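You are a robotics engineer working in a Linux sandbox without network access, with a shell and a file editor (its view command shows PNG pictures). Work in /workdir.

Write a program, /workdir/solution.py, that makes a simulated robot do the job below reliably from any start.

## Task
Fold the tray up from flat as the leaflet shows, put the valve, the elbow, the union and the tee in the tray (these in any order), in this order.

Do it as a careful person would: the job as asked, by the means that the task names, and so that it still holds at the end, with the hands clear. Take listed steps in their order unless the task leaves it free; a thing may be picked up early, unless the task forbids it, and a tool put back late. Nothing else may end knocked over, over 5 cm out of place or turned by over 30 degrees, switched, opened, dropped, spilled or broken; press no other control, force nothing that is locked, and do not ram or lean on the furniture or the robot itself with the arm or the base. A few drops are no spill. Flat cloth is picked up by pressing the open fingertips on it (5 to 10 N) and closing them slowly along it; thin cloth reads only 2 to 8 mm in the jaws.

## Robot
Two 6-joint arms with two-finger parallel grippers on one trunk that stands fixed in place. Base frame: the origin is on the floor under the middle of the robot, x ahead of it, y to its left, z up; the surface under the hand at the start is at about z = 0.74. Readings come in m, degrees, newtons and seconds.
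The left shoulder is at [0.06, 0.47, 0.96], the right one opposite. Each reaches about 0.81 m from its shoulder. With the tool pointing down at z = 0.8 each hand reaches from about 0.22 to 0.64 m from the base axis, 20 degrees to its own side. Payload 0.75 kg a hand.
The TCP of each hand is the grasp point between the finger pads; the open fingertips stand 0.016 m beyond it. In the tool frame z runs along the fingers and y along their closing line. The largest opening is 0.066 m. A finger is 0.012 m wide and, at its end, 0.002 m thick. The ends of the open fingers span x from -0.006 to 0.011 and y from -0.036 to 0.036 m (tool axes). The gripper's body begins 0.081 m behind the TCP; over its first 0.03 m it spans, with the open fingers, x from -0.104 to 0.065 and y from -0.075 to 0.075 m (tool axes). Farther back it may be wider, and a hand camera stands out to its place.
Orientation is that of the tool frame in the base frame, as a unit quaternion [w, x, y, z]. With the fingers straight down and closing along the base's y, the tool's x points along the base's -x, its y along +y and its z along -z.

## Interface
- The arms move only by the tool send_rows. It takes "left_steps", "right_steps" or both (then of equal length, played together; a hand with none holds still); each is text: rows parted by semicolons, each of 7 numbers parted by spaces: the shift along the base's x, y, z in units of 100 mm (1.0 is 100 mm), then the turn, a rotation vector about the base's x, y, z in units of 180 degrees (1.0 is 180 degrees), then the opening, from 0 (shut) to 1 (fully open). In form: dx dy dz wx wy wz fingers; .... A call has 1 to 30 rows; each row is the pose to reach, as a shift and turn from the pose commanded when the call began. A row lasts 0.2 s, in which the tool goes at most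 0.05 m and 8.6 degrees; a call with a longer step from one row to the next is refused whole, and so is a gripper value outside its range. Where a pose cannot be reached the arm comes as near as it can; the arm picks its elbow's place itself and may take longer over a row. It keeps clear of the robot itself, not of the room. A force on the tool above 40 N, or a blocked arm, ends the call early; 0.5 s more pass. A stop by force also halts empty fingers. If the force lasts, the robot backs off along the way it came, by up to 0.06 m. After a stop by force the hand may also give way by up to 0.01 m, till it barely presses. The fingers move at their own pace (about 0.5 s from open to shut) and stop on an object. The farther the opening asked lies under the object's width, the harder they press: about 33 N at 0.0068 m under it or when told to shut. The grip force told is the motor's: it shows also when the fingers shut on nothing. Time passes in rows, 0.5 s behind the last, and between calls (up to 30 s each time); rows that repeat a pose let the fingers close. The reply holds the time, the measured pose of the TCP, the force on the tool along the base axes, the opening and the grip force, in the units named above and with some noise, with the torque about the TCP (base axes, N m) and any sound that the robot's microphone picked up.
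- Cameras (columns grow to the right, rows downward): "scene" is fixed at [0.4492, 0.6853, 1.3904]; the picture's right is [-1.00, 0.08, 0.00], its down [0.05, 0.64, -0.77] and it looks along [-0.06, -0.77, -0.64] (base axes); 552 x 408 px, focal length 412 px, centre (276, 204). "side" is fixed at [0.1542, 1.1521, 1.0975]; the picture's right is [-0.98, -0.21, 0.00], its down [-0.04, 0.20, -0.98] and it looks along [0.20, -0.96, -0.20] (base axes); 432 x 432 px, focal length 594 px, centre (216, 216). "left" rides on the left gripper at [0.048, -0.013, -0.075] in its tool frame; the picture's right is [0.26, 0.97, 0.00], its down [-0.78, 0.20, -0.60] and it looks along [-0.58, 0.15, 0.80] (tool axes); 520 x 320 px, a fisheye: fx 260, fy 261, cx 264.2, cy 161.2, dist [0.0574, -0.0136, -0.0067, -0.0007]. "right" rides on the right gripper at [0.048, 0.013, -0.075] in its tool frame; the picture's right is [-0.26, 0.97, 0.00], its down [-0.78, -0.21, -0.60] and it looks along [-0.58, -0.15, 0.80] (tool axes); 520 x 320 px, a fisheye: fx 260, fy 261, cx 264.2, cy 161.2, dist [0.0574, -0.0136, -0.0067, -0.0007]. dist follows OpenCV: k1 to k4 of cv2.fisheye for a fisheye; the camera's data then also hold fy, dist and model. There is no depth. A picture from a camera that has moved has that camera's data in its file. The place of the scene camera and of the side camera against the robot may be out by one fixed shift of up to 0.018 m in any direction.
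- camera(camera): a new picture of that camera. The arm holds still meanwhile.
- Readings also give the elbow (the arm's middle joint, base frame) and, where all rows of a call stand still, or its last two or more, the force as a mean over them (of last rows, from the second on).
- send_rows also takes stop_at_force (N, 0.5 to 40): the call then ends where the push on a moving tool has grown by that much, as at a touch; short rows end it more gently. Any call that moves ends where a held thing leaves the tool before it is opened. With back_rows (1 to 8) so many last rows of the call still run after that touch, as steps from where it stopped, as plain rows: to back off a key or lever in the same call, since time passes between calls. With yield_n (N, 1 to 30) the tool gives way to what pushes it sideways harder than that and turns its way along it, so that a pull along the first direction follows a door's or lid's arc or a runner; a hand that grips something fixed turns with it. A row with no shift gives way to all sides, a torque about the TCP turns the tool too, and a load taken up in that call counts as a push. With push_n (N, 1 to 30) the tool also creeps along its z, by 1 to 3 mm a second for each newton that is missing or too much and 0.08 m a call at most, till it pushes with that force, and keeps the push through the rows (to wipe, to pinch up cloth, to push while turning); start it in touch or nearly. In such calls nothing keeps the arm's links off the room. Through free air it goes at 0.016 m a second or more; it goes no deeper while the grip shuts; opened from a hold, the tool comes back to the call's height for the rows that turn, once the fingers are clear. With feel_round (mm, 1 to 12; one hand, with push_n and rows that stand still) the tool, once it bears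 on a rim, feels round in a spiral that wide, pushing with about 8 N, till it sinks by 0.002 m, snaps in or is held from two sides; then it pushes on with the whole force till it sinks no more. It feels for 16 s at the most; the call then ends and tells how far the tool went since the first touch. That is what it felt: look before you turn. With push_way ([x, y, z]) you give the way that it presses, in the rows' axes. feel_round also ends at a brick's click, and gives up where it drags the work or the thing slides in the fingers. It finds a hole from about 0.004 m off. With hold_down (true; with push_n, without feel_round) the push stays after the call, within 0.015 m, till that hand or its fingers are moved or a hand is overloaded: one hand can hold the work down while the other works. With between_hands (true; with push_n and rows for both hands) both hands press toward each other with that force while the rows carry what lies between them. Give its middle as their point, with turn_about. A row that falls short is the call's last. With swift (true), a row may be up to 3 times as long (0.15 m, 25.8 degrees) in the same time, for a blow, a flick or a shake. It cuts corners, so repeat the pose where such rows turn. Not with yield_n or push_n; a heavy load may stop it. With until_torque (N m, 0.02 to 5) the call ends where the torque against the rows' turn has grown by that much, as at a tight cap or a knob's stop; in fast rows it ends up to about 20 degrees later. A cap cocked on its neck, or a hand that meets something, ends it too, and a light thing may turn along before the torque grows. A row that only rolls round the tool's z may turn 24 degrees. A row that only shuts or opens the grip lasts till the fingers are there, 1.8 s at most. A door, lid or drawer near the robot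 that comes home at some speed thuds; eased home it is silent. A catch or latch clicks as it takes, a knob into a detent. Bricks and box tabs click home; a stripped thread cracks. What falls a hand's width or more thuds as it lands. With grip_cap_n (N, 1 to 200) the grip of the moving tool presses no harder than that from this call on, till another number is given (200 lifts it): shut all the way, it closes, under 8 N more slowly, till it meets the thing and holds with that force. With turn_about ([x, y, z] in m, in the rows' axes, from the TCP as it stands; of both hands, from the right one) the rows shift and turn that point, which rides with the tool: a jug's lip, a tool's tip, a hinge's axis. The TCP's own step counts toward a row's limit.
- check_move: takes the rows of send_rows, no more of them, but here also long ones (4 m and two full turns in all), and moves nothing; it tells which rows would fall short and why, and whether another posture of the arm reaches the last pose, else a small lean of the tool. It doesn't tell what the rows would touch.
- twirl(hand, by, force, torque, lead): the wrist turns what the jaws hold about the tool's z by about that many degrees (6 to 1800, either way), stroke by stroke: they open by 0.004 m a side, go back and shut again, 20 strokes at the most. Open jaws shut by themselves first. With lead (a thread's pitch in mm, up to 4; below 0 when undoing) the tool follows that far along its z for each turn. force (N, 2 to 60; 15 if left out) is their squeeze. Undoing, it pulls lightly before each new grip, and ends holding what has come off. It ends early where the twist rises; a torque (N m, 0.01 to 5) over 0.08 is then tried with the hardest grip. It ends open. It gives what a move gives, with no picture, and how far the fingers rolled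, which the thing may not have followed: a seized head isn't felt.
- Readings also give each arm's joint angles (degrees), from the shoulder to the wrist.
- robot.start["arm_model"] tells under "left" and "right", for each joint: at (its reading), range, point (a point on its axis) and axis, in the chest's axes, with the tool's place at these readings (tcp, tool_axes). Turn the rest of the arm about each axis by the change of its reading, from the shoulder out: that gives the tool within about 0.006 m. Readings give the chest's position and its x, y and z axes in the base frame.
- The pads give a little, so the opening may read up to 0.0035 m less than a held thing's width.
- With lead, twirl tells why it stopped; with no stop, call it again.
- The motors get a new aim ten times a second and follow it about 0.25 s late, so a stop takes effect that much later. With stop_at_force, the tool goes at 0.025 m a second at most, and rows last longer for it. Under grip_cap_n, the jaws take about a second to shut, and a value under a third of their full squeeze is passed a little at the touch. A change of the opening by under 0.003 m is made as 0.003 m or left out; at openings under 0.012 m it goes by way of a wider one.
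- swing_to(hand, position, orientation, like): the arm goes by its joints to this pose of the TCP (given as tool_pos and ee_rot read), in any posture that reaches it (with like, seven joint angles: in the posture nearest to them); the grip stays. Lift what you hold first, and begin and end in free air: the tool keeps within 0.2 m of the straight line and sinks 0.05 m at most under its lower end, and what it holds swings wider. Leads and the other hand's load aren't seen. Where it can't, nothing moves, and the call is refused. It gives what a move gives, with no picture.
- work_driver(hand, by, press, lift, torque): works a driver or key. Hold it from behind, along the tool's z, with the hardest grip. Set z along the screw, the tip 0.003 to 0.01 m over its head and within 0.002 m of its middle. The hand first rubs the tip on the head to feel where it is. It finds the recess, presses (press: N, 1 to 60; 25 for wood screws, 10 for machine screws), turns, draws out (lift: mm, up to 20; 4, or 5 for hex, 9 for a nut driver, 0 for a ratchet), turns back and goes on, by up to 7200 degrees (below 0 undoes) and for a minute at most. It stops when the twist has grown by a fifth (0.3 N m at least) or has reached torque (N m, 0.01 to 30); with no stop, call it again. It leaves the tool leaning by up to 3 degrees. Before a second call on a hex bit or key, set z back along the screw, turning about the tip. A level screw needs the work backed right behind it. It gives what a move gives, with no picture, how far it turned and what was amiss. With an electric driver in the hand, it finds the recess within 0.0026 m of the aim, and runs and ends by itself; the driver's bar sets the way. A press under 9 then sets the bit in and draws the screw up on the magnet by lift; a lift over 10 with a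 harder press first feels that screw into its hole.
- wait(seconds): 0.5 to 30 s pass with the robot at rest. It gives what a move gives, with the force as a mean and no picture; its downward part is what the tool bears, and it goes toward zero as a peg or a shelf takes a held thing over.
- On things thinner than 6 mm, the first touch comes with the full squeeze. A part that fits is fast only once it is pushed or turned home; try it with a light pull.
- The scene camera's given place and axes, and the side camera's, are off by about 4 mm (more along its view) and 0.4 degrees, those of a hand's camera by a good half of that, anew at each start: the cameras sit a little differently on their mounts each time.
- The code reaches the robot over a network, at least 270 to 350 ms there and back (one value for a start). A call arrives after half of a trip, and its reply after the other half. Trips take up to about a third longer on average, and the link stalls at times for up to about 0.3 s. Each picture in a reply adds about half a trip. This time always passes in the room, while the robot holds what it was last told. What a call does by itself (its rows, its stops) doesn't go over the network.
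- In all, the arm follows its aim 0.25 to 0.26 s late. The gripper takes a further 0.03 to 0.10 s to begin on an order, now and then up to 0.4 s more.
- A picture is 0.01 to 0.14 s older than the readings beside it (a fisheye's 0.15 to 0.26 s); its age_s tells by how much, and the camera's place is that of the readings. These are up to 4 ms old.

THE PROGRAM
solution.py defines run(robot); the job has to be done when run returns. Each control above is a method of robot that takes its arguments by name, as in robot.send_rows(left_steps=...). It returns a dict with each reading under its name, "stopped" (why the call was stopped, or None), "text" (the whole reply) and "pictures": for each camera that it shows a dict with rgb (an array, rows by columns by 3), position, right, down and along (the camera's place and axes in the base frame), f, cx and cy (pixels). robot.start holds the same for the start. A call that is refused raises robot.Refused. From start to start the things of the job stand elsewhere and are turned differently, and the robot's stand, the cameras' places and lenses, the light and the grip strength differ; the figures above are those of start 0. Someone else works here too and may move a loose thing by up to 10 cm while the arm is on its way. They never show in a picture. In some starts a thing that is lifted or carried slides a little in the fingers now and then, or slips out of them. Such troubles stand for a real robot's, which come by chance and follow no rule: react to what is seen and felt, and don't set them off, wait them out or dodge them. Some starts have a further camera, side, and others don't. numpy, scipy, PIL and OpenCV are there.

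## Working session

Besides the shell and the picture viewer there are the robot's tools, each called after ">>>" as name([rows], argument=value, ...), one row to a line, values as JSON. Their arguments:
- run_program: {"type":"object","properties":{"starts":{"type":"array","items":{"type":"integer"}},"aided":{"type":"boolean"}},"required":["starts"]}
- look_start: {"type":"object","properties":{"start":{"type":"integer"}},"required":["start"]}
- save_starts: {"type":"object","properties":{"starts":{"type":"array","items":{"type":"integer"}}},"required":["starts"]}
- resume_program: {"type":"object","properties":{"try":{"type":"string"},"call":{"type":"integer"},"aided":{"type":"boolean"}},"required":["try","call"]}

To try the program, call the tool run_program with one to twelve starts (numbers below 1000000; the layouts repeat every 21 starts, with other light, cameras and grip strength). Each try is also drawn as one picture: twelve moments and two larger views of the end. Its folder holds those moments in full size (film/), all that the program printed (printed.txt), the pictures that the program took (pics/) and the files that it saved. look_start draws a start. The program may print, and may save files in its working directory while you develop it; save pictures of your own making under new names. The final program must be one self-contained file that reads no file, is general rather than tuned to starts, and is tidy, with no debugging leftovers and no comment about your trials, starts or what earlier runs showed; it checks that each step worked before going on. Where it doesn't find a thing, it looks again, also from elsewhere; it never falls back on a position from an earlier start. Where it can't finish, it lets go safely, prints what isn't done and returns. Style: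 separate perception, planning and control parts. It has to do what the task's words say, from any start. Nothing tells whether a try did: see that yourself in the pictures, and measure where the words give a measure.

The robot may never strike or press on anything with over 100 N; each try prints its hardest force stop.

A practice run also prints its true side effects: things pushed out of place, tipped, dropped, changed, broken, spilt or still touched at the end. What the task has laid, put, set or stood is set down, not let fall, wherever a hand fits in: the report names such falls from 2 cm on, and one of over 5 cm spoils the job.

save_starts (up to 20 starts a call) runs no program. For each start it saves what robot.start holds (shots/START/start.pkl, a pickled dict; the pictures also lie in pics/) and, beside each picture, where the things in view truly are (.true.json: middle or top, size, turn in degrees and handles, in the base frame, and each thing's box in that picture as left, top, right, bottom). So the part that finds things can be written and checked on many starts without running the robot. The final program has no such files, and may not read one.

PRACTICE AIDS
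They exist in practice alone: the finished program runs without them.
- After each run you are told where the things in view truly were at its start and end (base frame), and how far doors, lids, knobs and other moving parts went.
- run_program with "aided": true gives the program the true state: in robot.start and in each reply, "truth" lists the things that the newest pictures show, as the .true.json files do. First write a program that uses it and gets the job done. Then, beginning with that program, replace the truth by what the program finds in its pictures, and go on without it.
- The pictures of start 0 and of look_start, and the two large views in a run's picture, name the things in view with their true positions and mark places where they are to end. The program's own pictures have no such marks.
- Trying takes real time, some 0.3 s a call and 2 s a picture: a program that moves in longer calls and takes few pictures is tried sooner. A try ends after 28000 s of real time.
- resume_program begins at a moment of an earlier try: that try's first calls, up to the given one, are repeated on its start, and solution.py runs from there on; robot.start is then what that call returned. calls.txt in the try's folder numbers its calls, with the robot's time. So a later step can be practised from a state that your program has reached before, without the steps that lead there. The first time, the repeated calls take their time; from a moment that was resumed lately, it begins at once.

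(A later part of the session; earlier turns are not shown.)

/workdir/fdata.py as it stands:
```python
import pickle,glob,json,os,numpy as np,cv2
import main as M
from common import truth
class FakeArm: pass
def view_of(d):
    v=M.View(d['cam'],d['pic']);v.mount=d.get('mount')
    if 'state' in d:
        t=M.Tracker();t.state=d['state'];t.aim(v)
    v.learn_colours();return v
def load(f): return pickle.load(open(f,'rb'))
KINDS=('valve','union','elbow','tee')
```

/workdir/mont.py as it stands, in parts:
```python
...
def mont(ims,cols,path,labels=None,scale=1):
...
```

```bash
cd /workdir; cat src/3_plan.py
```

```text
# ======================================================================================
# Planning: hand poses
# ======================================================================================

TIP, JAW = 0.016, 0.033
NO_FORCE = np.zeros(3)

# A pose of the tool, its opening, and the force that it is to exert there.
Way = namedtuple("Way", "place rot grip force", defaults=(NO_FORCE,))


def upright(camera_side):
    """Fingers straight down, with the hand's camera on the given side."""
    return np.column_stack([camera_side, np.cross(-Z, camera_side), -Z])


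def leaning(rot, *leans):
    """The orientation after tipping the hand toward each (level direction, angle) in turn."""
    for direction, angle in leans:
        rot = turn(np.cross(Z, direction) * np.radians(angle)) @ rot
    return rot


def crosswise(tray, end, lean, roll=0):
    """Jaws closing across the tray; the hand leans toward that end, and by roll toward +v."""
    return leaning(upright(end * tray.u), (end * tray.u, lean), (tray.v, roll))


def lengthwise(tray, end, lean):
    """Jaws closing along the tray; the hand leans toward that end."""
    return leaning(upright(-tray.v), (end * tray.u, lean))


def fingertip_at(point, rot, finger=None, force=NO_FORCE, grip=1.0):
    """The shut fingertips at a point, or the tip of the open finger that lies toward `finger`."""
    grip = 0.0 if finger is None else grip
    across = grip and grip * JAW * np.sign(rot[:, 1] @ finger)
    rise = 0.006 * abs(rot[2, 0]) + 0.002 * abs(rot[2, 1])
    return Way(point + rise * Z - rot @ [0, across, TIP], rot, grip, force)


def shifted(way, shift, force=NO_FORCE):
    return way._replace(place=way.place + shift, force=force)


def raised(way, height):
    return shifted(way, height * Z)


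def over_to(now, way, height=0.11):
    """A path that leads up, over and down."""
    level = max(TABLE + TIP + height, min(now.place[2], way.place[2]))
    return [raised(now, max(0, level - now.place[2])), raised(way, max(0, level - way.place[2])), way]


def lookout(tray, end, height=0.17):
    """A pose from which the hand's camera sees the tray along its length."""
    return fingertip_at(tray.point(end * 0.20, 0, height), crosswise(tray, end, 0))._replace(grip=1.0)


def survey_pose(end, x, y, grip):
    """A high pose from which the hand's camera sees the table from one side."""
    return Way(np.array([x, end * y, TABLE + 0.27]), upright(end * Y), grip)


SURVEY = [(0.40, 0.25, 1.0), (0.42, 0.38, 0.0), (0.42, 0.53, 0.0), (0.30, 0.42, 0.0), (0.50, 0.36, 0.0)]


def toward_shoulder(arm, point):
    return unit((arm.chain.points[0] - point) * [1, 1, 0])


# ======================================================================================
# Planning: folding
# ======================================================================================

# One hand holds the tray down while the other goes to `ready`, through its strokes, and leaves.
Fold = namedtuple("Fold", "holder hold worker ready strokes leave")
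# It dwells at the end of a stroke for so many seconds, and if firm, presses on till it has got there.
Stroke = namedtuple("Stroke", "path step dwell firm", defaults=(0.012, 0, False))


def arc(outward, angle):
    """The radial and the onward direction of a panel that has risen from `outward`."""
    return outward * cos(angle) + Z * sin(angle), Z * cos(angle) - outward * sin(angle)


def work_place(table_edge):
    """Where both hands can fold the blank, with its near edge clearly on or clearly off the table."""
    return Tray(np.clip(table_edge + (0.15 if table_edge < 0.28 else 0.11), 0.405, 0.435), 0, 15)


def within_reach(arms, plan, *which):
    """The first variant of a fold that the arms can do, or None; `ease` spares their reach."""
    for ease in (0, 0.5, 1):
        fold = plan(*which, ease)
        ways = [way for stroke in fold.strokes for way in stroke.path[::2] + stroke.path[-1:]]
        if arms[fold.holder].reaches(fold.hold) and arms[fold.worker].reaches(*ways):
            return fold
    return None


def slide_places(start, goal):
    shares = np.linspace(0, 1, 7)[:, None]
    first, last = (np.r_[tray.middle[:2], tray.yaw] for tray in (start, goal))
    return [Tray(*place) for place in first + shares * (last - first)]


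def slide_path(arm, start, goal):
    """Fingertips pressed on one half of the tray, as it is slid from start to goal."""
    end, flat = SIDE[arm.name], max(start.angle.values()) < 30
    options = product((0.125, 0.08, 0.19, 0.04), (0, -0.05), (20, 30, 38)) if flat else product([0.045], (0, -0.03), (22, 27))
    for u, v, lean in options:
        points = [tray.point(end * u, v, CARD) for tray in slide_places(start, goal)]
        back, drag = toward_shoulder(arm, points[3]), 4 * unit(points[-1] - points[0])
        rot = leaning(upright(back), (back, lean)) if flat else lengthwise(start, end, lean)
        path = [fingertip_at(point, rot, force=drag * (number > 0) - 7 * Z) for number, point in enumerate(points)]
        if arm.reaches(raised(path[0], 0.11), path[0], path[-1]):
            return path
    raise Trouble(f"the {arm.name} hand cannot reach the tray")


def end_hold(tray, end, ease):
    """Fingertips on the floor, out of the way of the work on one end."""
    return fingertip_at(tray.point(-end * 0.042, 0, CARD), lengthwise(tray, -end, 22 + 4 * ease), force=-21 * Z)


def edge_lift(hinge, outward, radius, angles, rots, squeezes, torque):
    """A fingertip meets a card edge on the table and carries it round a hinge by friction."""
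    path = []
    for angle, rot, squeeze in zip(angles, rots, squeezes):
        radial, onward = arc(outward, angle)
        bend = torque / radius * min(1.0, angle / 20)
        path.append(fingertip_at(hinge + radius * radial, rot, outward, bend * onward - squeeze * radial))
    beside = shifted(path[0], 0.008 * outward, -4 * Z)
    return [raised(beside, 0), beside, path[0]._replace(force=path[0].force - 7 * Z)], path


def crease_wall(tray, side, ease):
    """Hold one long wall flat and lift the blank by its other edge, so that the crease gives."""
    outward, other, u = -side * tray.v, tray.angle["wall", -side], 0.06 * ease
    hold = fingertip_at(tray.point(u + side * 0.005, side * 0.09, CARD), crosswise(tray, side, 35, side * 10), force=-22 * Z)
    angles = np.arange(0, 51, 5)
    lean, roll, unroll = (0, 17, 0.25) if side > 0 else (25, 12, 0.4)
    rots = [crosswise(tray, -side, lean, -side * (roll - unroll * angle)) for angle in angles]
    squeezes = np.full(len(angles), 8.0 if other > WALL_STARTED else 10.5)
    meet, lift = edge_lift(tray.point(u - side * 0.005, side * WALL_HINGE, 0), outward,
                           2 * WALL_HINGE + WALL * cos(other), angles, rots, squeezes, 0.4)
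    lower = [lift[-3], lift[-6]._replace(force=lift[-6].force / 2), shifted(lift[-6], 0.025 * outward)]
    return Fold(HAND[side], hold, HAND[-side], raised(meet[0], 0.015),
                [Stroke(meet, 0.008), Stroke(lift, 0.008, 4)], lower)


def raise_wall(tray, side, most, ease):
    """Go under a long wall's edge and press the wall far over, so that it springs back upright."""
    outward, first = side * tray.v, min(tray.angle["wall", side], 60)
    rot = crosswise(tray, side, 28, side * 12)
    hinge = tray.point(side * (0.04 + 0.02 * ease), side * WALL_HINGE, CARD / 2)
    under = min(0.016, WALL * sin(first) - 0.002)
    path = []
    for angle in np.linspace(first, 72, 6):
        radial, onward = arc(outward, angle)
        force = 5 * min(1, (angle - first) / 20) * onward - 7 * min(1, (75 - angle) / 40) * radial
        tip = hinge + WALL * radial - CARD * onward - under * arc(outward, 74)[0] - 0.003 * Z
        path.append(fingertip_at(tip, rot, outward, force))
    press = []
    for angle, force in zip((84, 98, 112, 126, 143, most), (5, 5, 5, 5, 6, 10)):
        radial, onward = arc(outward, angle)
        press.append(fingertip_at(hinge + 0.044 * radial - CARD * onward, rot, outward, force * onward))
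    beside = fingertip_at(hinge + (WALL + 0.01) * outward, rot, outward)
    leave = [raised(way, 0) for way in press[3::-1]] + [fingertip_at(hinge + 0.035 * outward + 0.05 * Z, rot, outward)]
    hold = fingertip_at(tray.point(-side * 0.025, -side * 0.012, CARD),
                        leaning(lengthwise(tray, -side, 33), (-side * tray.v, 15)), force=-21 * Z)
    return Fold(HAND[-side], hold, HAND[side], raised(beside, 0.015),
                [Stroke([beside] + path, 0.008), Stroke(press, 0.012, 28, True)], leave)


def shut_reach(rot, direction, depth):
    """How far the shut fingers stand out along a direction, from their tip up to `depth` above it."""
    reach = 0
    for (x, flare), y in product(((0.006, 0.43), (-0.006, -0.34)), (1, -1)):
        corner, edge = rot @ [x, 0.002 * y, 0], rot @ [flare, 0.4 * y, -1]
        reach = max(reach, corner @ direction, (corner + edge * (depth - corner[2]) / edge[2]) @ direction)
    return reach


def fold_ear(tray, end, side, ease):
    """Push an ear far round its hinge, while the other hand's flank keeps its wall from tipping in."""
    wall = min(tray.angle["wall", side], 81)
    prop = leaning(lengthwise(tray, -end, 25), (-tray.v, 12 * ease))
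    v = WALL_HINGE + WALL * cos(wall) - CARD / 2 - shut_reach(prop, side * tray.v, WALL * sin(wall))
    hold = fingertip_at(tray.point(-end * 0.02, side * v, CARD), prop, force=-16 * Z)
    rot, depth, path = leaning(lengthwise(tray, end, 20), (-tray.v, 20 * ease)), 0.02, []
    for angle in np.linspace(-80, 134, 14):
        along, inward = arc(side * tray.v, wall + np.interp(angle, (90, 134), (0, 6)))
        hinge = tray.point(end * EAR_HINGE, side * WALL_HINGE, CARD / 2) + 0.053 * along - depth * Z
        radial = end * tray.u * cos(angle) + inward * sin(angle)
        onward = inward * cos(angle) - end * tray.u * sin(angle)
        radius = np.interp(angle, (-80, -15, 30), (0.03, 0.036, 0.044))
        push = 0 * onward if angle < -20 else 2 * onward if angle < 90 else -2 * end * tray.u
        path.append(fingertip_at(hinge + radius * radial - (shut_reach(rot, onward, depth) + CARD / 2) * onward, rot, force=push))
    back = [raised(way, 0) for way in path[-2:-6:-1]]
    return Fold(HAND[-end], hold, HAND[end], path[0], [Stroke(path, 0.015, 10)], back + [raised(back[-1], 0.05)])


def crease_flap(tray, end, ease):
    """Bend up the free end of a flap, so that it keeps clear of the table."""
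    angles = np.r_[0, 2, 5, 10:66:5]
    rots = [lengthwise(tray, end, 22 + 0.1 * angle) for angle in angles]
    meet, lift = edge_lift(tray.point(end * 0.171, 0, 0), end * tray.u, 0.059, angles, rots, 14 - angles / 10, 0.05)
    return Fold(HAND[-end], end_hold(tray, end, ease), HAND[end], raised(meet[0], 0.015),
                [Stroke(meet, 0.008), Stroke(lift, 0.004, 3)], [raised(lift[-1], 0.03)])


def raise_flap(tray, end, ease):
    """Stand the inner wall up, pinch it and draw the outer wall up by it."""
    outward, rot, hinge = end * tray.u, lengthwise(tray, end, 28), tray.point(end * 0.171, 0, 0.002)
    first = min(50, np.degrees(np.arcsin(min(1, tray.flap_height(end) / 0.059))))
    under = min(0.016, 0.059 * sin(first) - 0.002)
    stand = [fingertip_at(hinge + 0.069 * outward, rot, outward)]
    for angle in np.linspace(first, 66, 6):
        radial = arc(outward, angle)[0]
        stand.append(fingertip_at(hinge + 0.059 * radial - under * arc(outward, 66)[0] - 0.002 * Z, rot, outward, -6 * radial))
    pull = []
    for outer, inner in zip(np.linspace(10, 88, 9), np.linspace(62, 102, 9)):
        radial, onward = arc(outward, outer)
        pinch = tray.point(end * END_HINGE, 0, CARD / 2) + 0.061 * radial + 0.036 * arc(outward, inner)[0]
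        pull.append(fingertip_at(pinch, lengthwise(tray, end, max(90 - inner, 0)), force=(outer - 10) / 30 * onward))
    loose = raised(pull[4], 0)._replace(grip=1.0)
    return Fold(HAND[-end], end_hold(tray, end, ease), HAND[end], raised(stand[0], 0.015),
                [Stroke(stand, 0.008), Stroke(pull[:1] * 4, 0.008), Stroke(pull, 0.01, 5)],
                [raised(pull[4], 0), loose, loose, raised(loose, 0.05)])


# The inner fingertip (u, z), the outer fingertip (u, z), both in mm, and the force along u and z.
OVER_STRAIGHT_FLAP = [
    ((205, 80), (267, 57), (0, 0)),
    ((130, 90), (192, 67), (-1, 0)),
    ((100, 98), (162, 75), (-2, 0)),
    ((80, 90), (142, 67), (-2, -2)),
    ((66, 70), (128, 47), (-1, -3)),
    ((66, 56), (123, 40), (0, -4)),
    ((69, 42), (118, 34), (0, -4)),
]
OVER_CURLED_FLAP = [
    ((140, 80), (190, 38), (0, 0)),
    ((105, 80), (155, 38), (-1, 0)),
    ((90, 85), (140, 43), (-2, 0)),
    ((78, 88), (128, 46), (-3, 0)),
    ((66, 76), (114, 46), (-3, 0)),
    ((66, 56), (114, 38), (-2, -4)),
    ((69, 42), (116, 34), (0, -4)),
]


def end_wall_pinch(tray, end, u, z, gap, down=0, out=0):
    """Fingertips astride the doubled end wall; u, z and their gap are in mm."""
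    return Way(tray.point(end * u / 1000, 0, z / 1000 + TIP), lengthwise(tray, end, 0), gap / 66,
               out * end * tray.u - down * Z)


def pinch_home(tray, end):
    """Pinch low, so that the tabs pass over the floor, and push them down into their slots."""
    pinch = partial(end_wall_pinch, tray, end)
    strokes = [
        Stroke([pinch(100, 28, 32, 3, 2), pinch(97, 16, 40, 5, 2), pinch(97, 9, 40, 5, 2)], 0.005),
        Stroke([pinch(100, 9, 26), pinch(104, 9, 12)] + [pinch(105, 9, 0)] * 3, 0.005, 3),
        Stroke([pinch(105, 9, 7)] * 4 + [pinch(105, 8, 7, 8)], 0.005, 3),
        Stroke([pinch(105, 8, 0)] * 3 + [pinch(105, 7, 0, 16)], 0.005, 6),
    ]
    return strokes, [pinch(105, 10, 7)] + [pinch(103, 10, 40)] * 3 + [pinch(103, 85, 40)]


def roll_flap(tray, end, ease):
    """One finger rolls the inner wall over and down; the top creases are left to set; then it is latched."""
    path, outward, pinch = [], end * tray.u, partial(end_wall_pinch, tray, end)
    curled = tray.angle["top", end] + tray.angle["inner", end] > 70
    for inner, outer, (along, up) in OVER_CURLED_FLAP if curled else OVER_STRAIGHT_FLAP:
        across, drop = outer[0] - inner[0], inner[1] - outer[1]
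        rot = lengthwise(tray, end, np.degrees(np.arctan2(drop, across)))
        path.append(fingertip_at(tray.point(end * inner[0] / 1000, 0, inner[1] / 1000), rot, -outward,
                                 along * outward + up * Z, min(1.0, np.hypot(across, drop) / 66)))
    squeeze = [pinch(100, 36, 26, 3), pinch(102, 36, 17, 3), pinch(102, 35, 17, 6)]
    strokes, leave = pinch_home(tray, end)
    strokes = [Stroke(path[:2], 0.03), Stroke(path[2:5]), Stroke(path[5:], 0.006), Stroke(squeeze, 0.005, 12),
               Stroke([pinch(101, 34, 26, 0, 2)], 0.005)] + strokes
    return Fold(HAND[-end], end_hold(tray, end, ease), HAND[end], raised(path[0], 0.06), strokes, leave)


def pinch_flap(tray, end, ease):
    """Pinch a doubled end wall again that stands, but has not latched."""
    return Fold(HAND[-end], end_hold(tray, end, ease), HAND[end], end_wall_pinch(tray, end, 98, 75, 44),
                *pinch_home(tray, end))


def press_flap(tray, end, ease):
    """Press on the top of a doubled end wall, over each of its tabs."""
    tops = [fingertip_at(tray.point(end * 0.105, v, 0.061), crosswise(tray, end, 10 * ease)) for v in (0, 0.03, -0.03)]
    strokes = [Stroke([raised(top, 0.012), top, top._replace(force=-22 * Z)], 0.008, 4) for top in tops]
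    for stroke, before in zip(strokes[1:], tops):
        stroke.path[:0] = [before, raised(before, 0.012)]
    return Fold(HAND[-end], end_hold(tray, end, ease), HAND[end], raised(tops[0], 0.02), strokes, [])


# ======================================================================================
# Planning: moving the fittings
# ======================================================================================

Grasp = namedtuple("Grasp", "hand pick put")


def in_the_way(place, blank, goal, margin=0.0):
    """Whether the sliding blank or the folding hands would meet a fitting at this place."""
    def distance(tray):
        across = np.abs(tray.local(place)[:2])
        return min(norm(np.maximum(across - corner, 0)) for corner in ((0.233, 0.072), (0.17, 0.125))) - margin
    return distance(goal) < 0.10 or min(map(distance, slide_places(blank, goal))) < 0.065


def picks(arm, fitting, leans):
    """The reachable ways to take a fitting, the most comfortable first, each with its camera side."""
    kind = FITTINGS[fitting.kind]
    back = toward_shoulder(arm, fitting.place)
    easy = unit(back - X)
    options = [(fitting.yaw + angle + half, offset) for angle, offset in kind.grips for half in (0, 180)]
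    options = [option for option in options if heading(option[0]) @ easy > -0.3]
    for lean, (yaw, offset) in product(leans, sorted(options, key=lambda option: -heading(option[0]) @ easy)):
        rot = leaning(upright(heading(yaw)), (heading(yaw) if lean <= 12 else back, lean))
        middle = fitting.point(*offset, kind.grip_height)
        pick = Way(middle - 0.008 * rot[:, 2], rot, 1.0)
        if arm.reaches(pick, hover(pick)):
            yield pick, yaw


def hover(pick):
    return shifted(pick, -0.085 * pick.rot[:, 2])


def carried(fitting, pick, place, angle):
    """The hand's pose once the fitting has been turned by an angle and set down at a place."""
    rot = turn(np.radians(angle) * Z)
    return Way(place + rot @ (pick.place - fitting.place), rot @ pick.rot, 0.0)


def by_nearness(arms, point):
    return sorted(arms, key=lambda arm: norm(arm.chain.points[0] - point))


def set_down_as(fitting, grasp):
    """Where the fitting stands after a grasp has been carried out."""
    rot = grasp.put.rot @ grasp.pick.rot.T
    return fitting._replace(place=grasp.put.place + rot @ (fitting.place - grasp.pick.place),
                            yaw=fitting.yaw + np.degrees(turn_vector(rot)[2]))


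def is_close(first, second):
    return norm(first.place - second.place) < 0.012 and norm(turn_vector(first.rot @ second.rot.T)) < 0.25


def into_tray(arms, fitting, tray, others):
    """A grasp that puts the fitting into a free corner of the tray, or None."""
    def room(place):
        return min([0.055] + [norm(place - other.place) for other in others])

    for arm in by_nearness(arms, fitting.place):
        places = [tray.point(end * SIDE[arm.name] * 0.042, side * FITTINGS[fitting.kind].slot, CARD)
                  for end in (1, -1) for side in (1, -1)]
        for place in [place for place in places if room(place) == max(map(room, places))]:
            for pick, yaw in picks(arm, fitting, (0, 12)):
                put = carried(fitting, pick, place, tray.yaw + 180 - yaw)
                if arm.reaches(put, raised(put, 0.08)):
                    return Grasp(arm.name, pick, put)
    return None


def aside(arms, fitting, spots):
    """A grasp that puts the fitting down on the nearest of the free spots."""
    for arm in by_nearness(arms, fitting.place):
        own = [spot for spot in spots if spot[1] * SIDE[arm.name] > 0]
        for pick, _ in picks(arm, fitting, (0, 12, 24, 34)):
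            for spot in sorted(own, key=lambda spot: norm(spot - fitting.place))[:6]:
                put = carried(fitting, pick, spot, 0)
                if arm.reaches(put, raised(put, 0.08)):
                    return Grasp(arm.name, pick, put)
    raise Trouble(f"the {fitting.kind} is out of reach")


def side_spots(table_edge, tray, goal, others):
    """Places beside the work where a fitting would be in the way of nothing."""
    spots = [np.array([x, y, TABLE]) for x in np.arange(max(table_edge + 0.06, 0.3), 0.5, 0.025)
             for y in np.r_[-0.52:-0.3:0.025, 0.32:0.53:0.025]]
    return [spot for spot in spots
            if not in_the_way(spot, tray, goal, 0.025) and all(norm(other.place - spot) > 0.115 for other in others)]
```

```bash
cd /workdir; cat src/4_control.py src/5_job.py; cat harness.py dev.sh build.sh
```

```text
# ======================================================================================
# Control
# ======================================================================================

class Arm:
    """Turns true tool poses and forces into commands, allowing for sag, friction and give."""

    FRICTION = np.radians([0.23, 0.72, 0.53, 0.23, 0.18, 0.33])
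    SAG = np.radians([0, 2.3, 1.8, 4.0, 2.0, 0])
    GIVE = np.radians([0.78, 0.26, 0.32, 0.68, 0.40, 1.6])

    def __init__(self, name, start):
        self.name = name
        self.chain = Chain(start["arm_model"][name], np.array(start["chest position"]))
        self.offsets, self.bias, self.trend = np.zeros(6), np.zeros(6), np.zeros(6)
        self.drop = 0.002
        self.take_reading(start)
        self.restart()

    def take_reading(self, reply):
        w, x, y, z = reply[self.name + "_ee_rot"]
        rough = np.radians(reply[self.name + "_joint angles"])[Chain.JOINTS]
        self.read = self.chain.inverse(np.array(reply[self.name + "_tool_pos"]),
                                       Rotation.from_quat([x, y, z, w]).as_matrix(), rough, margin=-0.1)[0]
        self.opening, self.force = reply[self.name + "_opening"], np.array(reply[self.name + "_wrist_force"])

    def pose(self):
        place, rot = self.chain.forward(self.read + self.offsets)[:2]
        return place - self.drop * Z, rot

    def touched(self):
        """Learn from fingertips that rest on a known surface how far below their reading they are."""
        self.drop = np.clip(self.drop + 0.8 * (self.pose()[0] - self.goal.place)[2], -0.008, 0.012)

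    def restart(self):
        """Go on from where the arm stands, as if it hung free there."""
        self.q = self.pushed = self.read + self.offsets
        self.goal = Way(*self.pose(), self.goal.grip if hasattr(self, "goal") else 1.0)
        self.trend = np.zeros(6)
        self.sent = self.hanging()

    def sag(self, q):
        place, _, jacobian, joints = self.chain.forward(q)
        loads = np.array([joints[4]] * 3 + [place] * 3)
        return self.SAG * (np.cross(Z, loads - joints) * jacobian[3:].T).sum(1)

    def pose_to_ask(self, q):
        q = q - self.offsets - self.bias - self.sag(self.q)
        return self.chain.forward(np.clip(q, self.chain.limits[:, 0] + 0.01, self.chain.limits[:, 1] - 0.01))[:2]

    def hanging(self):
        """The pose to ask for so that the tool stays where it is and exerts no force."""
        return self.pose_to_ask(self.read + self.offsets)

    def reaches(self, *ways):
        return all(self.chain.inverse(way.place, way.rot, self.chain.zero, margin=0.08)[1] < 1e-3 for way in ways)

    def command(self, way):
        """The pose to ask for so that the tool comes to the way's pose and exerts its force."""
        self.q, miss = self.chain.inverse(way.place + self.drop * Z, way.rot, self.q)
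        if miss > 0.012:
            raise Trouble(f"the {self.name} hand cannot reach {np.round(way.place, 2)}")
        pushed = self.q + self.GIVE * (self.chain.forward(self.q)[2][:3].T @ way.force)
        self.trend = np.clip(self.trend + (pushed - self.pushed) / 0.002, -1, 1)
        self.pushed = pushed
        return self.pose_to_ask(pushed + self.FRICTION * self.trend)

    def miss(self):
        """How far the fingertips are from their goal."""
        place, rot = self.pose()
        return max(norm(place - self.goal.place + (rot - self.goal.rot) @ [0, y, TIP]) for y in (-JAW, JAW))

    def correct(self):
        """Learn from the miss of a free-hanging arm, so that the next command makes up for it."""
        error = self.read + self.offsets - self.q
        error = np.where(np.abs(error) > 0.002, error, 0)
        self.bias = np.clip(self.bias + 0.7 * error, -0.02, 0.02)
        self.trend = np.where(error != 0, -np.sign(error), self.trend)


def blend(first, second, share):
    rot = turn(share * turn_vector(second.rot @ first.rot.T)) @ first.rot
    place, grip, force = (a + share * (b - a) for a, b in (
        (first.place, second.place), (first.grip, second.grip), (first.force, second.force)))
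    return Way(place, rot, grip, force)


class Hands:
    """Moves one arm or both along paths of ways, and takes pictures."""

    def __init__(self, robot):
        self.robot = robot
        self.arm = {name: Arm(name, robot.start) for name in SIDE}
        self.clicks = 0

    def take(self, reply):
        for arm in self.arm.values():
            arm.take_reading(reply)
        self.clicks += reply["text"].count("click")

    def wait(self, seconds):
        self.take(self.robot.wait(seconds=seconds))

    def picture(self, camera):
        reply = self.robot.camera(camera=camera)
        self.clicks += reply["text"].count("click")
        return View(camera, reply["pictures"][camera], self.arm.get(camera))

    def anchor(self, hand):
        """Give the arm an absolute command to stay, so that relative ones count from a known pose."""
        arm = self.arm[hand]
        arm.sent = arm.hanging()
        x, y, z, w = Rotation.from_matrix(arm.sent[1]).as_quat()
        self.take(self.robot.swing_to(hand=hand, position=arm.sent[0].tolist(), orientation=[w, x, y, z]))

    def move(self, paths, step=0.03):
        """Follow a path for each named hand, both in step, by at most `step` a row."""
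        rows = {hand: [] for hand in paths}
        for index in range(max(map(len, paths.values()))):
            legs = {hand: (self.arm[hand].goal, path[min(index, len(path) - 1)]) for hand, path in paths.items()}
            count = max(max((norm(b.place - a.place) + 0.002 * norm(b.force - a.force)) / step,
                            norm(turn_vector(b.rot @ a.rot.T)) / min(0.115, 6 * step), 1) for a, b in legs.values())
            count = int(np.ceil(count))
            for hand, (first, second) in legs.items():
                arm = self.arm[hand]
                ways = [blend(first, second, k / count) for k in range(1, count + 1)]
                rows[hand] += [arm.command(way) + (way.grip,) for way in ways]
                arm.goal = second
        self.send(rows)

    def send(self, rows):
        """Send rows of absolute poses. Only a grip that goes slack is no reason to give up."""
        while any(rows.values()):
            rows, steps, done = self.within_row_limits(rows), {}, 30
            for hand, poses in rows.items():
                place, rot = self.arm[hand].sent
                steps[hand + "_steps"] = ";".join(
                    " ".join(f"{value:.5f}" for value in np.r_[10 * (p - place), turn_vector(r @ rot.T) / np.pi, grip])
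                    for p, r, grip in poses[:30])
                self.arm[hand].sent = poses[:30][-1][:2]
            reply = self.robot.send_rows(**steps)
            self.take(reply)
            slack = re.search(r"row (\d+).*held thing left", reply["stopped"] or "")
            if slack:
                done, count = max(1, int(slack.group(1)) - 1), max(map(len, rows.values())) + 1
                for hand, arm in self.arm.items():
                    poses = rows.get(hand, [arm.sent + (arm.goal.grip,)])
                    rows[hand] = poses + poses[-1:] * (count - len(poses))
                    self.anchor(hand)
            elif reply["stopped"] or "out of reach" in reply["text"]:
                raise Trouble(f"a move ended early ({reply['stopped'] or 'out of reach'})")
            rows = {hand: poses[done:] for hand, poses in rows.items()}

    def within_row_limits(self, rows):
        """The same rows, with more put in wherever one would be too long."""
        out = {hand: [] for hand in rows}
        last = {hand: Way(*self.arm[hand].sent, 0) for hand in rows}
        for poses in zip(*rows.values()):
            ways = {hand: Way(*pose) for hand, pose in zip(rows, poses)}
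            count = 1 + int(max(max(norm(way.place - last[hand].place) / 0.048,
                                    norm(turn_vector(way.rot @ last[hand].rot.T)) / 0.145)
                                for hand, way in ways.items()))
            for hand, way in ways.items():
                out[hand] += [blend(last[hand], way, k / count)[:2] + (way.grip,) for k in range(1, count + 1)]
            last = ways
        return out

    def reach(self, paths, within=0.003):
        """Follow paths through free air, and correct the hands at their ends."""
        self.move(paths)
        for _ in range(3):
            off = [hand for hand in paths if self.arm[hand].miss() > within]
            if not off:
                break
            for hand in off:
                self.arm[hand].correct()
            self.move({hand: [self.arm[hand].goal] for hand in off})

    def routes(self, ways):
        return {hand: over_to(self.arm[hand].goal, way) for hand, way in ways.items()}

    def start_afresh(self):
        """Forget the paths under way, and take the arms as they stand."""
        for hand, arm in self.arm.items():
            arm.restart()
            self.anchor(hand)

    def press(self, ways):
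        """Set fingertips down on the card, which also tells how high they truly are."""
        self.move({hand: [raised(way, 0), way] for hand, way in ways.items()}, 0.008)
        for hand in ways:
            self.arm[hand].touched()

    def grip(self, hand, opening):
        """Move the fingers alone, to an opening in metres."""
        arm = self.arm[hand]
        self.move({hand: [arm.goal._replace(grip=min(1.0, opening / (2 * JAW)))] * 5})

    def bear_on(self, hand, seconds):
        """Keep a hand that presses on something yielding at its goal, by pressing more or less."""
        arm = self.arm[hand]
        for share in (0.05, 0.1, 0.15, 0.25, 0.45):
            way = unit(arm.goal.force)
            force = norm(arm.goal.force) + 600 * (arm.goal.place - arm.pose()[0]) @ way
            self.move({hand: [arm.goal._replace(force=np.clip(force, 2, 20) * way)]})
            self.wait(share * seconds)


# ======================================================================================
# The job
# ======================================================================================

class Job:
    def __init__(self, robot):
        self.hands, self.tracker = Hands(robot), Tracker()
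        self.table_edge, self.survey_views = None, []
        self.seen, self.loaded, self.folded = {}, {}, False

    @property
    def tray(self):
        return self.tracker.tray()

    def until(self, done, attempt, tries, failure):
        """Repeat an attempt, given the number of its try, till a check says that it has worked."""
        for number in range(tries):
            if done():
                return
            try:
                attempt(number)
            except Trouble as trouble:
                print(f"Trying again: {trouble}.")
                self.withdraw()
                self.look(HINGE_GROUPS)
        if not done():
            raise Trouble(failure)

    def withdraw(self):
        """Loosen the fingers and lift both hands straight off the work."""
        self.hands.start_afresh()
        for hand, arm in self.hands.arm.items():
            if arm.opening > 0.004:
                self.hands.grip(hand, arm.opening + 0.012)
        self.hands.move({hand: [raised(arm.goal, max(0, TABLE + 0.13 - arm.goal.place[2]))]
                         for hand, arm in self.hands.arm.items()}, 0.015)

    # ---------------------------------------------------------------- looking

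    def views(self, *cameras):
        views = [self.hands.picture(camera) for camera in cameras]
        for view in views:
            self.tracker.aim(view)
            view.learn_colours()
        return views

    def views_from(self, station):
        self.hands.move(self.hands.routes({hand: survey_pose(end, *station) for hand, end in SIDE.items()}))
        return self.views("left", "right", "scene")

    def fit(self, views, groups):
        for group in groups:
            self.tracker.choose_angles(views, group)
        good = self.tracker.update(views)
        for hand, arm in self.hands.arm.items():
            arm.offsets = self.tracker.joint_offsets(hand).copy()
        return good

    def find_tray(self, groups=()):
        """Search the whole table for the tray, from one station after another."""
        for station in SURVEY:
            views = self.views_from(station)
            self.tracker.search(views)
            if self.fit(views, ()) or self.fit(views, groups):
                return views
        raise Trouble("the tray is not to be seen")

    def look(self, groups=()):
        """See where the tray stands now, and how far the given groups of hinges are bent."""
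        for height in (0.17, 0.21, 0.17):
            self.hands.move(self.hands.routes({hand: lookout(self.tray, end, height) for hand, end in SIDE.items()}))
            self.tracker.loosen()
            views = self.views("left", "right")
            if self.fit(views, groups):
                return views
            self.find_tray(groups)
        raise Trouble("the tray's shape cannot be made out")

    def find_fittings(self, kinds, views=()):
        """Search the whole table for some fittings, from one station after another."""
        views = list(views)
        for station in SURVEY[bool(views):]:
            views += self.views_from(station)
            found = {kind: find_fitting(views, kind) for kind in kinds}
            self.seen.update({kind: fitting for kind, fitting in found.items() if fitting})
            if all(found.values()) and station is not SURVEY[1]:
                break
        return views

    def survey(self):
        self.hands.start_afresh()
        views = self.find_tray()
        self.survey_views = self.find_fittings(FITTINGS, views)
        self.table_edge = find_table_edge(self.survey_views)

    # ---------------------------------------------------------------- folding

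    def slide_tray(self, goal):
        paths = {hand: slide_path(arm, self.tray, goal) for hand, arm in self.hands.arm.items()}
        self.hands.reach(self.hands.routes({hand: raised(path[0], 0.015) for hand, path in paths.items()}))
        self.hands.press({hand: path[0] for hand, path in paths.items()})
        self.hands.move({hand: path + [raised(path[-1], 0), raised(path[-1], 0.02)] for hand, path in paths.items()}, 0.006)
        self.tracker.expect_place([*goal.middle[:2], goal.yaw])
        self.look()

    def place_tray(self, shift=0.012, yaw=4):
        goal = work_place(self.table_edge)
        for _ in range(4):
            if norm(self.tray.middle - goal.middle) > shift or abs(self.tray.yaw - goal.yaw) > yaw:
                self.slide_tray(goal)

    def perform(self, plan, *which):
        """Carry out one fold; the strokes are cut short once both tabs of a flap have clicked."""
        hands = self.hands
        self.place_tray(0.05, 18)
        if not within_reach(hands.arm, plan, self.tray, *which):
            self.place_tray()
        fold = within_reach(hands.arm, plan, self.tray, *which) or plan(self.tray, *which, 1)
        hands.reach(hands.routes({fold.holder: raised(fold.hold, 0.015), fold.worker: fold.ready}))
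        hands.press({fold.holder: fold.hold._replace(force=-12 * Z)})
        hands.move({fold.holder: [fold.hold]}, 0.012)
        for stroke in fold.strokes:
            hands.move({fold.worker: stroke.path}, stroke.step)
            if hands.clicks >= 2:
                break
            if stroke.firm:
                hands.bear_on(fold.worker, stroke.dwell)
            elif stroke.dwell:
                hands.wait(stroke.dwell)
        hands.move({fold.worker: fold.leave or [raised(hands.arm[fold.worker].goal, 0.03)]}, 0.015)
        hands.move({fold.holder: [raised(fold.hold, 0), raised(fold.hold, 0.025)]}, step=0.008)

    def crease_walls(self):
        def flat():
            return [side for side in HAND if self.tray.angle["wall", side] < WALL_STARTED]

        def attempt(number):
            side = flat()[number % len(flat())]
            self.perform(crease_wall, side)
            self.look([("wall", side)])

        self.until(lambda: not flat(), attempt, 10, "a long wall would not come off the table")

    def raise_wall(self, side):
        def attempt(number):
            self.perform(raise_wall, side, 159 + 4 * number)
            for end in HAND:
                self.tracker.expect_angle(("ear", end, side), -30, 12)
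            self.look([("wall", side), ("ear", 1, side), ("ear", -1, side)])

        self.until(lambda: self.tray.angle["wall", side] > 88, attempt, 4, "a long wall would not stay up")

    def fold_ear(self, end, side):
        def attempt(_):
            self.perform(fold_ear, end, side)
            self.tracker.expect_angle(("ear", end, side), 85, 6)
            self.look([("wall", side), ("ear", end, side)])

        self.until(lambda: self.tray.angle["ear", end, side] > 60, attempt, 4, "an ear would not fold in")

    def fold_end(self, end):
        def attempt(number):
            if self.tray.is_doubled(end):
                plan = press_flap if number % 2 else pinch_flap
            else:
                self.hands.clicks = 0
                plan = (roll_flap if self.tray.angle["outer", end] > 35 else
                        raise_flap if self.tray.flap_height(end) > 0.012 else crease_flap)
            self.perform(plan, end)
            self.look([("flap", end)])

        self.until(lambda: self.tray.is_doubled(end) and self.hands.clicks >= 2, attempt, 14, "an end wall would not latch")
        self.hands.clicks = 0

    # ---------------------------------------------------------------- moving the fittings

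    def approach(self, kind, plan):
        """Bring a hand over a fitting, and look from there till both agree. Gives the grasp."""
        for _ in range(6):
            if kind not in self.seen:
                self.find_fittings([kind])
            if kind not in self.seen:
                raise Trouble(f"the {kind} is not to be seen")
            grasp = plan(self.seen[kind])
            if grasp is None:
                return None
            idle = HAND[-SIDE[grasp.hand]]
            self.hands.move(self.hands.routes({idle: survey_pose(SIDE[idle], *SURVEY[1])}))
            self.hands.reach(self.hands.routes({grasp.hand: hover(grasp.pick)}))
            fitting = find_fitting(self.views(grasp.hand), kind, self.seen.pop(kind).place)
            if fitting:
                self.seen[kind], again = fitting, plan(fitting)
                if again and again.hand == grasp.hand and is_close(again.pick, grasp.pick):
                    return again
        raise Trouble(f"the {kind} is seen in ever new places")

    def set_down(self, hand, way):
        arm, way = self.hands.arm[hand], way._replace(grip=0.0)
        self.hands.reach({hand: over_to(arm.goal, raised(way, 0.075), 0.08)})
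        if arm.opening > 0.012:
            self.hands.move({hand: [raised(way, 0.004), shifted(way, 0, -2 * Z)]}, 0.012)
        held = arm.opening > 0.012
        self.hands.move({hand: [raised(arm.goal, 0)]})
        self.hands.grip(hand, arm.opening + 0.012)
        self.hands.move({hand: [shifted(arm.goal, -0.03 * way.rot[:, 2]), raised(arm.goal, 0.1)]}, 0.015)
        return held

    def transfer(self, kind, grasp):
        """Take a fitting and set it down. Tells whether it stayed in the fingers all the way."""
        hands, hand, arm = self.hands, grasp.hand, self.hands.arm[grasp.hand]
        fitting = self.seen.pop(kind)
        hands.reach({hand: [shifted(grasp.pick, -0.05 * grasp.pick.rot[:, 2])]})
        hands.move({hand: [grasp.pick]}, 0.012)
        hands.grip(hand, 0)
        if arm.opening < 0.012:
            raise Trouble(f"the fingers missed the {kind}")
        try:
            hands.move({hand: [raised(arm.goal, 0.02)]}, 0.01)
            held = self.set_down(hand, grasp.put)
        except Trouble:
            hands.start_afresh()
            self.set_down(hand, grasp.pick)
            raise
        if held:
            self.seen[kind] = set_down_as(fitting, grasp)
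        return held

    def move_aside(self, kind):
        def plan(fitting):
            others = [other for name, other in self.seen.items() if name != kind]
            spots = side_spots(self.table_edge, self.tray, work_place(self.table_edge), others)
            return aside(self.hands.arm.values(), fitting, [spot for spot in spots if is_bare(self.survey_views, spot)] or spots)

        self.transfer(kind, self.approach(kind, plan))

    def clear_space(self):
        def hindering():
            goal = work_place(self.table_edge)
            return [kind for kind in FITTINGS if kind not in self.seen or in_the_way(self.seen[kind].place, self.tray, goal)]

        self.until(lambda: not hindering(), lambda _: self.move_aside(hindering()[0]), 10, "a fitting stays in the way")

    def load(self, kind):
        def plan(fitting):
            others = [other for name, other in self.seen.items() if name != kind and self.tray.holds(other.place)]
            return None if self.tray.holds(fitting.place) else into_tray(self.hands.arm.values(), fitting, self.tray, others)

        def attempt(_):
            grasp = self.approach(kind, plan)
            if grasp:
                self.transfer(kind, grasp)
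            elif not self.is_loaded(kind):
                self.move_aside(kind)
            self.look()

        self.until(lambda: self.is_loaded(kind), attempt, 7, f"the {kind} could not be put into the tray")

    def is_loaded(self, kind):
        return kind in self.seen and self.tray.holds(self.seen[kind].place)

    def finish(self):
        self.look()
        self.views_from(SURVEY[1])

    def steps(self):
        return [self.survey, self.clear_space, self.place_tray, self.crease_walls,
                *[partial(self.raise_wall, side) for side in HAND],
                *[partial(self.fold_ear, end, side) for end in HAND for side in HAND],
                *[partial(self.fold_end, end) for end in HAND],
                *[partial(self.load, kind) for kind in FITTINGS], self.finish]


def run(robot):
    for step in Job(robot).steps():
        step()
"dev harness: logs calls, saves pictures and checkpoints; not part of the final program"
import sys,os,pickle,traceback,time,numpy as np,cv2
import main as M
np.set_printoptions(precision=4,suppress=True,linewidth=220)
class Proxy:
    def __init__(s,robot,n=0): s.r=robot;s.start=robot.start;s.Refused=robot.Refused;s.n=n;s.truth={};s.seen=[];s.yaw=0;s.t=0;s.tr(robot.start)
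    def tr(s,r):
        for t in r.get('truth',[]): s.truth[t['name']]=t
        s.seen=[t['name'] for t in r.get('truth',[])];s.t=r.get('time',getattr(s,'t',0))
    def __getattr__(s,k):
        f=getattr(s.r,k)
        def g(**kw):
            try: r=f(**kw)
            except s.Refused as e: print('   !! refused',k,str(e)[:200]);raise
            s.n+=1;s.tr(r);s.last=r
            for l in r['text'].split('\n'):
                if l and not l.startswith(('left_','right_','time','chest','left joints','right joints','stops so far')) and k!='camera': print('   !!',s.n,l[:200])
            return r
        return g
    def tray(s):
        "true tray as M.Tray (angles known for seen parts only)"
        T=s.truth
        if 'tray' not in T: return None
        t=T['tray'];yaw=t['yaw']
        for n in('tray front wall','tray back wall'):
            if n in s.seen and t['tilt']<3: ax=T[n]['axis'];yaw=np.degrees(np.arctan2(ax[1],ax[0]))
        ref=getattr(s,'yaw',0);y=(yaw-90-ref+90)%180-90+ref;e=1 if abs((t['yaw']-90-y+180)%360-180)<90 else -1
        tr=M.Tray(*t['centre'][:2],y);E={'right':e,'left':-e};S={'front':e,'back':-e};tr.known=[]
        for n,x in T.items():
            if 'now' not in x: continue
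            w=n.split()[1:]
            k=('wall',S[w[0]]) if w[0] in S else ('ear',E[w[0]],S[w[1]]) if w[-1]=='ear' else ('top',E[w[0]]) if w[-1]=='top' else (w[1],E[w[0]])
            tr.angle[k]=x['now']
            if n in s.seen: tr.known.append(k)
        tr.tilt=t['tilt'];return tr
def fmt(t):
    a=['%.0f'%t.angle[k]+('' if k in getattr(t,'known',M.HINGES) else '?') for k in M.HINGES]
    return '(%.0f %.0f %.1f%s) W %s E %s L %s R %s'%(t.middle[0]*1e3,t.middle[1]*1e3,t.yaw,' t%d'%t.tilt if getattr(t,'tilt',0) else '',' '.join(a[:2]),' '.join(a[2:6]),' '.join(a[6:9]),' '.join(a[9:]))
def overlay(view,tray):
    im=view.rgb.copy();rim=tray.rim()
    for q in view.project(rim.points[rim.plain]): cv2.circle(im,tuple(np.round(q).astype(int)),0,(0,0,255),-1)
    return im
def go(robot,resume=None,at=None,first=0,last=99,verbose=True,extra=None,true_fittings=False):
    sys.stdout=open('log.txt','w',buffering=1);os.makedirs('st',exist_ok=True)
    P=Proxy(robot)
    if resume:
        import glob
        job,P.n,P.truth=pickle.load(open(glob.glob(f'/workdir/runs/{resume}*/st/'+(f'at{at}' if at else f'ck{first}')+'.pkl')[0],'rb'));job.hands.robot=P;P.tr(robot.start)
    else: job=M.Job(P)
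    perf=M.Job.perform
    def perf2(self,plan,*which):
        job.hands.robot=None;pickle.dump((job,P.n,P.truth),open(f'st/at{P.n}.pkl','wb'));job.hands.robot=P
        print('-- perform',plan.__name__,which);return perf(self,plan,*which)
    M.Job.perform=perf2
    move,pic,upd=M.Hands.move,M.Hands.picture,M.Tracker.update
    def move2(self,paths,*a,**kw):
        try: move(self,paths,*a,**kw)
        finally:
          if verbose:
            o=f'[{P.n}]';est=job.tracker.tray()
            for h in paths:
                A=self.arm[h];p,R=A.pose();e=np.array([est.u,est.v,M.Z])@(p-A.goal.place)*1e3
                o+=' %s e=%s/%.1f'%(h[0],np.round(e).astype(int),np.degrees(M.norm(M.turn_vector(R@A.goal.rot.T))))
                o+=' d%.0f'%(A.drop*1e3)
                if M.norm(A.goal.force)>0 or M.norm(e)>8:o+=' F=%s'%np.round(np.array([est.u,est.v,M.Z])@P.last[h+'_wrist_force']).astype(int)
            t=P.tray();print(o,fmt(t) if t else '',*[f'{h[0]}o={self.arm[h].opening*1e3:.0f}' for h in paths])
    def pic2(self,cam):
        v=pic(self,cam);v.n=P.n;pickle.dump(dict(view=v,cam=cam,pic={'rgb':v.rgb},truth=P.truth,seen=P.seen,tray=P.tray(),state=job.tracker.state,cov=job.tracker.cov) if 0 else dict(cam=cam,pic=P.last['pictures'][cam],mount=v.mount,truth=P.truth,seen=P.seen,tray=P.tray(),state=job.tracker.state,cov=job.tracker.cov),open(f'st/pic{P.n}.pkl','wb'));return v
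    def upd2(self,views,*a,**kw):
        s0,c0=self.state.copy(),self.cov.copy()
        g=upd(self,views,*a,**kw);P.yaw=self.tray().yaw;t=P.tray()
        pickle.dump(dict(state=s0,cov=c0,pics=[v.n for v in views],after=self.state.copy(),good=g),open(f'st/fit{P.n}.pkl','wb'))
        for v in views: cv2.imwrite(f'st/ov{v.n}.png',overlay(v,self.tray())[...,::-1])
        print(f'[{P.n}] FIT',g,self.matched,self.visible,fmt(self.tray()),'\n      true',fmt(t) if t else '');return g
    ff=M.find_fitting
    def ff2(views,kind,*a,**kw):
        f=ff(views,kind,*a,**kw);t=P.truth.get(kind)
        tf=M.Fitting(kind,np.r_[t['centre'][:2],t['foot_top_z'][0]],t['yaw'],1) if t else None
        print(f'[{P.n}] FIND',kind,f and (np.round(f.place[:2]*1e3),round(f.yaw),round(f.score,2)),'true',tf and (np.round(tf.place[:2]*1e3),tf.yaw,t['tilt']))
        return tf if true_fittings else f
    M.find_fitting=ff2
    M.Hands.move,M.Hands.picture,M.Tracker.update=move2,pic2,upd2
    try:
        for i,step in enumerate(job.steps()):
            if i<first:continue
            job.hands.robot=None;pickle.dump((job,P.n,P.truth),open(f'st/ck{i}.pkl','wb'));job.hands.robot=P
            print(f'== step {i} at call {P.n} t={P.t}')
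            if i>last:break
            step()
            if i==0:print('table edge',job.table_edge)
        else:
            job.hands.robot=None;pickle.dump((job,P.n,P.truth),open(f'st/ck{i+1}.pkl','wb'));job.hands.robot=P;print(f'== step {i+1} at call {P.n} t={P.t}')
        if extra: extra(job,P)
    except Exception: traceback.print_exc(file=sys.stdout)
    finally: M.Hands.move,M.Hands.picture,M.Tracker.update=move,pic,upd;M.find_fitting=ff;M.Job.perform=perf
# usage: ./dev.sh "args of harness.go"
cd /workdir; sh build.sh; cat > solution.py <<EOF
import sys;sys.path.insert(0,'/workdir')
import harness
def run(robot): harness.go(robot,$1)
EOF
cd /workdir; cat src/*.py > main.py; python3 -c "import main"
```

```bash
cd /workdir; ls runs | tail -8; ls runs/052_start3/st | grep pic | sort -V | head -60 | tr '\n' ' '; echo; ls runs/052_start20/st | grep pic | sort -V | head -30| tr '\n' ' '; echo;  ls runs/053_start3/st | grep pic | sort -V | tr '\n' ' '; cat mont.py; cat common.py | head -40; ls shots/3 shots/3/pics
```

```text
047_start0
048_start0
049_start0
050_start0
051_start0
052_start20
052_start3
053_start3
pic4.pkl pic5.pkl pic6.pkl pic8.pkl pic9.pkl pic10.pkl pic12.pkl pic13.pkl pic14.pkl pic17.pkl pic30.pkl pic45.pkl pic60.pkl pic61.pkl pic67.pkl pic68.pkl pic80.pkl pic81.pkl pic92.pkl pic93.pkl pic112.pkl pic113.pkl pic132.pkl pic133.pkl pic143.pkl pic144.pkl pic154.pkl pic155.pkl pic163.pkl pic164.pkl pic175.pkl pic176.pkl pic188.pkl pic189.pkl pic199.pkl pic200.pkl pic211.pkl pic212.pkl pic223.pkl pic224.pkl pic247.pkl pic248.pkl pic261.pkl pic262.pkl pic280.pkl pic281.pkl pic295.pkl pic296.pkl pic314.pkl pic315.pkl pic322.pkl pic323.pkl pic325.pkl pic326.pkl pic327.pkl pic329.pkl pic330.pkl pic349.pkl pic350.pkl pic363.pkl 
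pic4.pkl pic5.pkl pic6.pkl pic8.pkl pic9.pkl pic10.pkl pic12.pkl pic13.pkl pic14.pkl pic17.pkl pic29.pkl pic45.pkl pic46.pkl pic51.pkl pic52.pkl pic63.pkl pic64.pkl pic75.pkl pic76.pkl pic95.pkl pic96.pkl pic107.pkl pic108.pkl pic115.pkl pic116.pkl pic122.pkl pic123.pkl pic135.pkl pic136.pkl pic148.pkl 
pic211.pkl pic212.pkl pic223.pkl pic224.pkl pic248.pkl pic249.pkl pic260.pkl pic261.pkl pic272.pkl pic273.pkl pic292.pkl pic293.pkl pic296.pkl pic308.pkl pic309.pkl pic313.pkl pic325.pkl pic326.pkl pic329.pkl pic341.pkl pic342.pkl pic346.pkl pic357.pkl pic358.pkl pic360.pkl pic361.pkl pic363.pkl pic364.pkl pic365.pkl import sys,cv2,numpy as np,pickle
def mont(ims,cols,path,labels=None,scale=1):
    h=max(i.shape[0] for i in ims);w=max(i.shape[1] for i in ims)
    rows=(len(ims)+cols-1)//cols
    M=np.zeros((rows*h,cols*w,3),np.uint8)
    for k,i in enumerate(ims):
        if i.ndim==2:i=np.dstack([i]*3)
        i=np.ascontiguousarray(i).copy()
        if labels: cv2.putText(i,str(labels[k]),(4,16),0,0.55,(255,0,0),2)
        r,c=divmod(k,cols);M[r*h:r*h+i.shape[0],c*w:c*w+i.shape[1]]=i
    if scale!=1:M=cv2.resize(M,None,fx=scale,fy=scale,interpolation=cv2.INTER_CUBIC if scale>1 else cv2.INTER_AREA)
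    cv2.imwrite(path,M[...,::-1])
def load(s): return pickle.load(open(f'/workdir/shots/{s}/start.pkl','rb'))
def proj(p,X):
    d=np.asarray(X)-p['position'];x,y,z=d@p['right'],d@p['down'],d@p['along']
    if p.get('model')=='fisheye':
        r=np.hypot(x,y)+1e-12;t=np.arctan2(r,z);k=p['dist'];t2=t*t
        td=t*(1+t2*(k[0]+t2*(k[1]+t2*(k[2]+t2*k[3]))))
        return np.stack([p['cx']+p['f']*td*x/r,p['cy']+p['fy']*td*y/r],-1)
    return np.stack([p['cx']+p['f']*x/z,p['cy']+p['f']*y/z],-1)
def top(p,z=0.74,x=(0.1,0.85),y=(-0.6,0.6),res=0.003):
    X,Y=np.meshgrid(np.arange(x[1],x[0],-res),np.arange(y[1],y[0],-res),indexing='ij')
    uv=proj(p,np.stack([X,Y,0*X+z],-1)).astype(np.float32)
    return cv2.remap(p['rgb'],uv[...,0]-.5,uv[...,1]-.5,cv2.INTER_LINEAR)
import json,glob,numpy as np
def truth(s):
    T={}
    for f in sorted(glob.glob(f'/workdir/shots/{s}/pics/*.true.json')):
        for t in json.load(open(f))['things']: T[t['name']]=t
    return T
shots/3:
pics
start.pkl

shots/3/pics:
000_left.json
000_left.png
000_left.true.json
000_right.json
000_right.png
000_right.true.json
000_scene.json
000_scene.png
000_scene.true.json
000_side.json
000_side.png
000_side.true.json
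```

```bash
cd /workdir; cat > /tmp/m1.py <<'E'
import sys;sys.path.insert(0,'/workdir')
from fdata import *;from mont import mont
fs=[('052_start3',n) for n in (4,5,6,8,9,10,17,30,45)]+[('053_start3',n) for n in (313,357,358)]
ims=[load(f'runs/{r}/st/pic{n}.pkl')['pic']['rgb'] for r,n in fs]
mont(ims,3,'/tmp/a.png',[f'{r} {n}' for r,n in fs])
d=load('runs/052_start3/st/pic4.pkl')
for k in KINDS:print(d['truth'].get(k))
E
python3 /tmp/m1.py
```

```text
{'name': 'valve', 'centre': [0.371, 0.282, 0.763], 'size': [0.054, 0.031, 0.046], 'yaw': -162.0, 'tilt': 0, 'foot_top_z': [0.74, 0.786]}
{'name': 'union', 'centre': [0.593, 0.177, 0.761], 'size': [0.041, 0.041, 0.043], 'yaw': 52.0, 'tilt': 0, 'foot_top_z': [0.74, 0.783]}
{'name': 'elbow', 'centre': [0.64, -0.14, 0.752], 'size': [0.045, 0.045, 0.024], 'yaw': 32.0, 'tilt': 1, 'foot_top_z': [0.74, 0.765]}
{'name': 'tee', 'centre': [0.578, -0.396, 0.752], 'size': [0.066, 0.045, 0.024], 'yaw': -18.0, 'tilt': 0, 'foot_top_z': [0.74, 0.764]}
```

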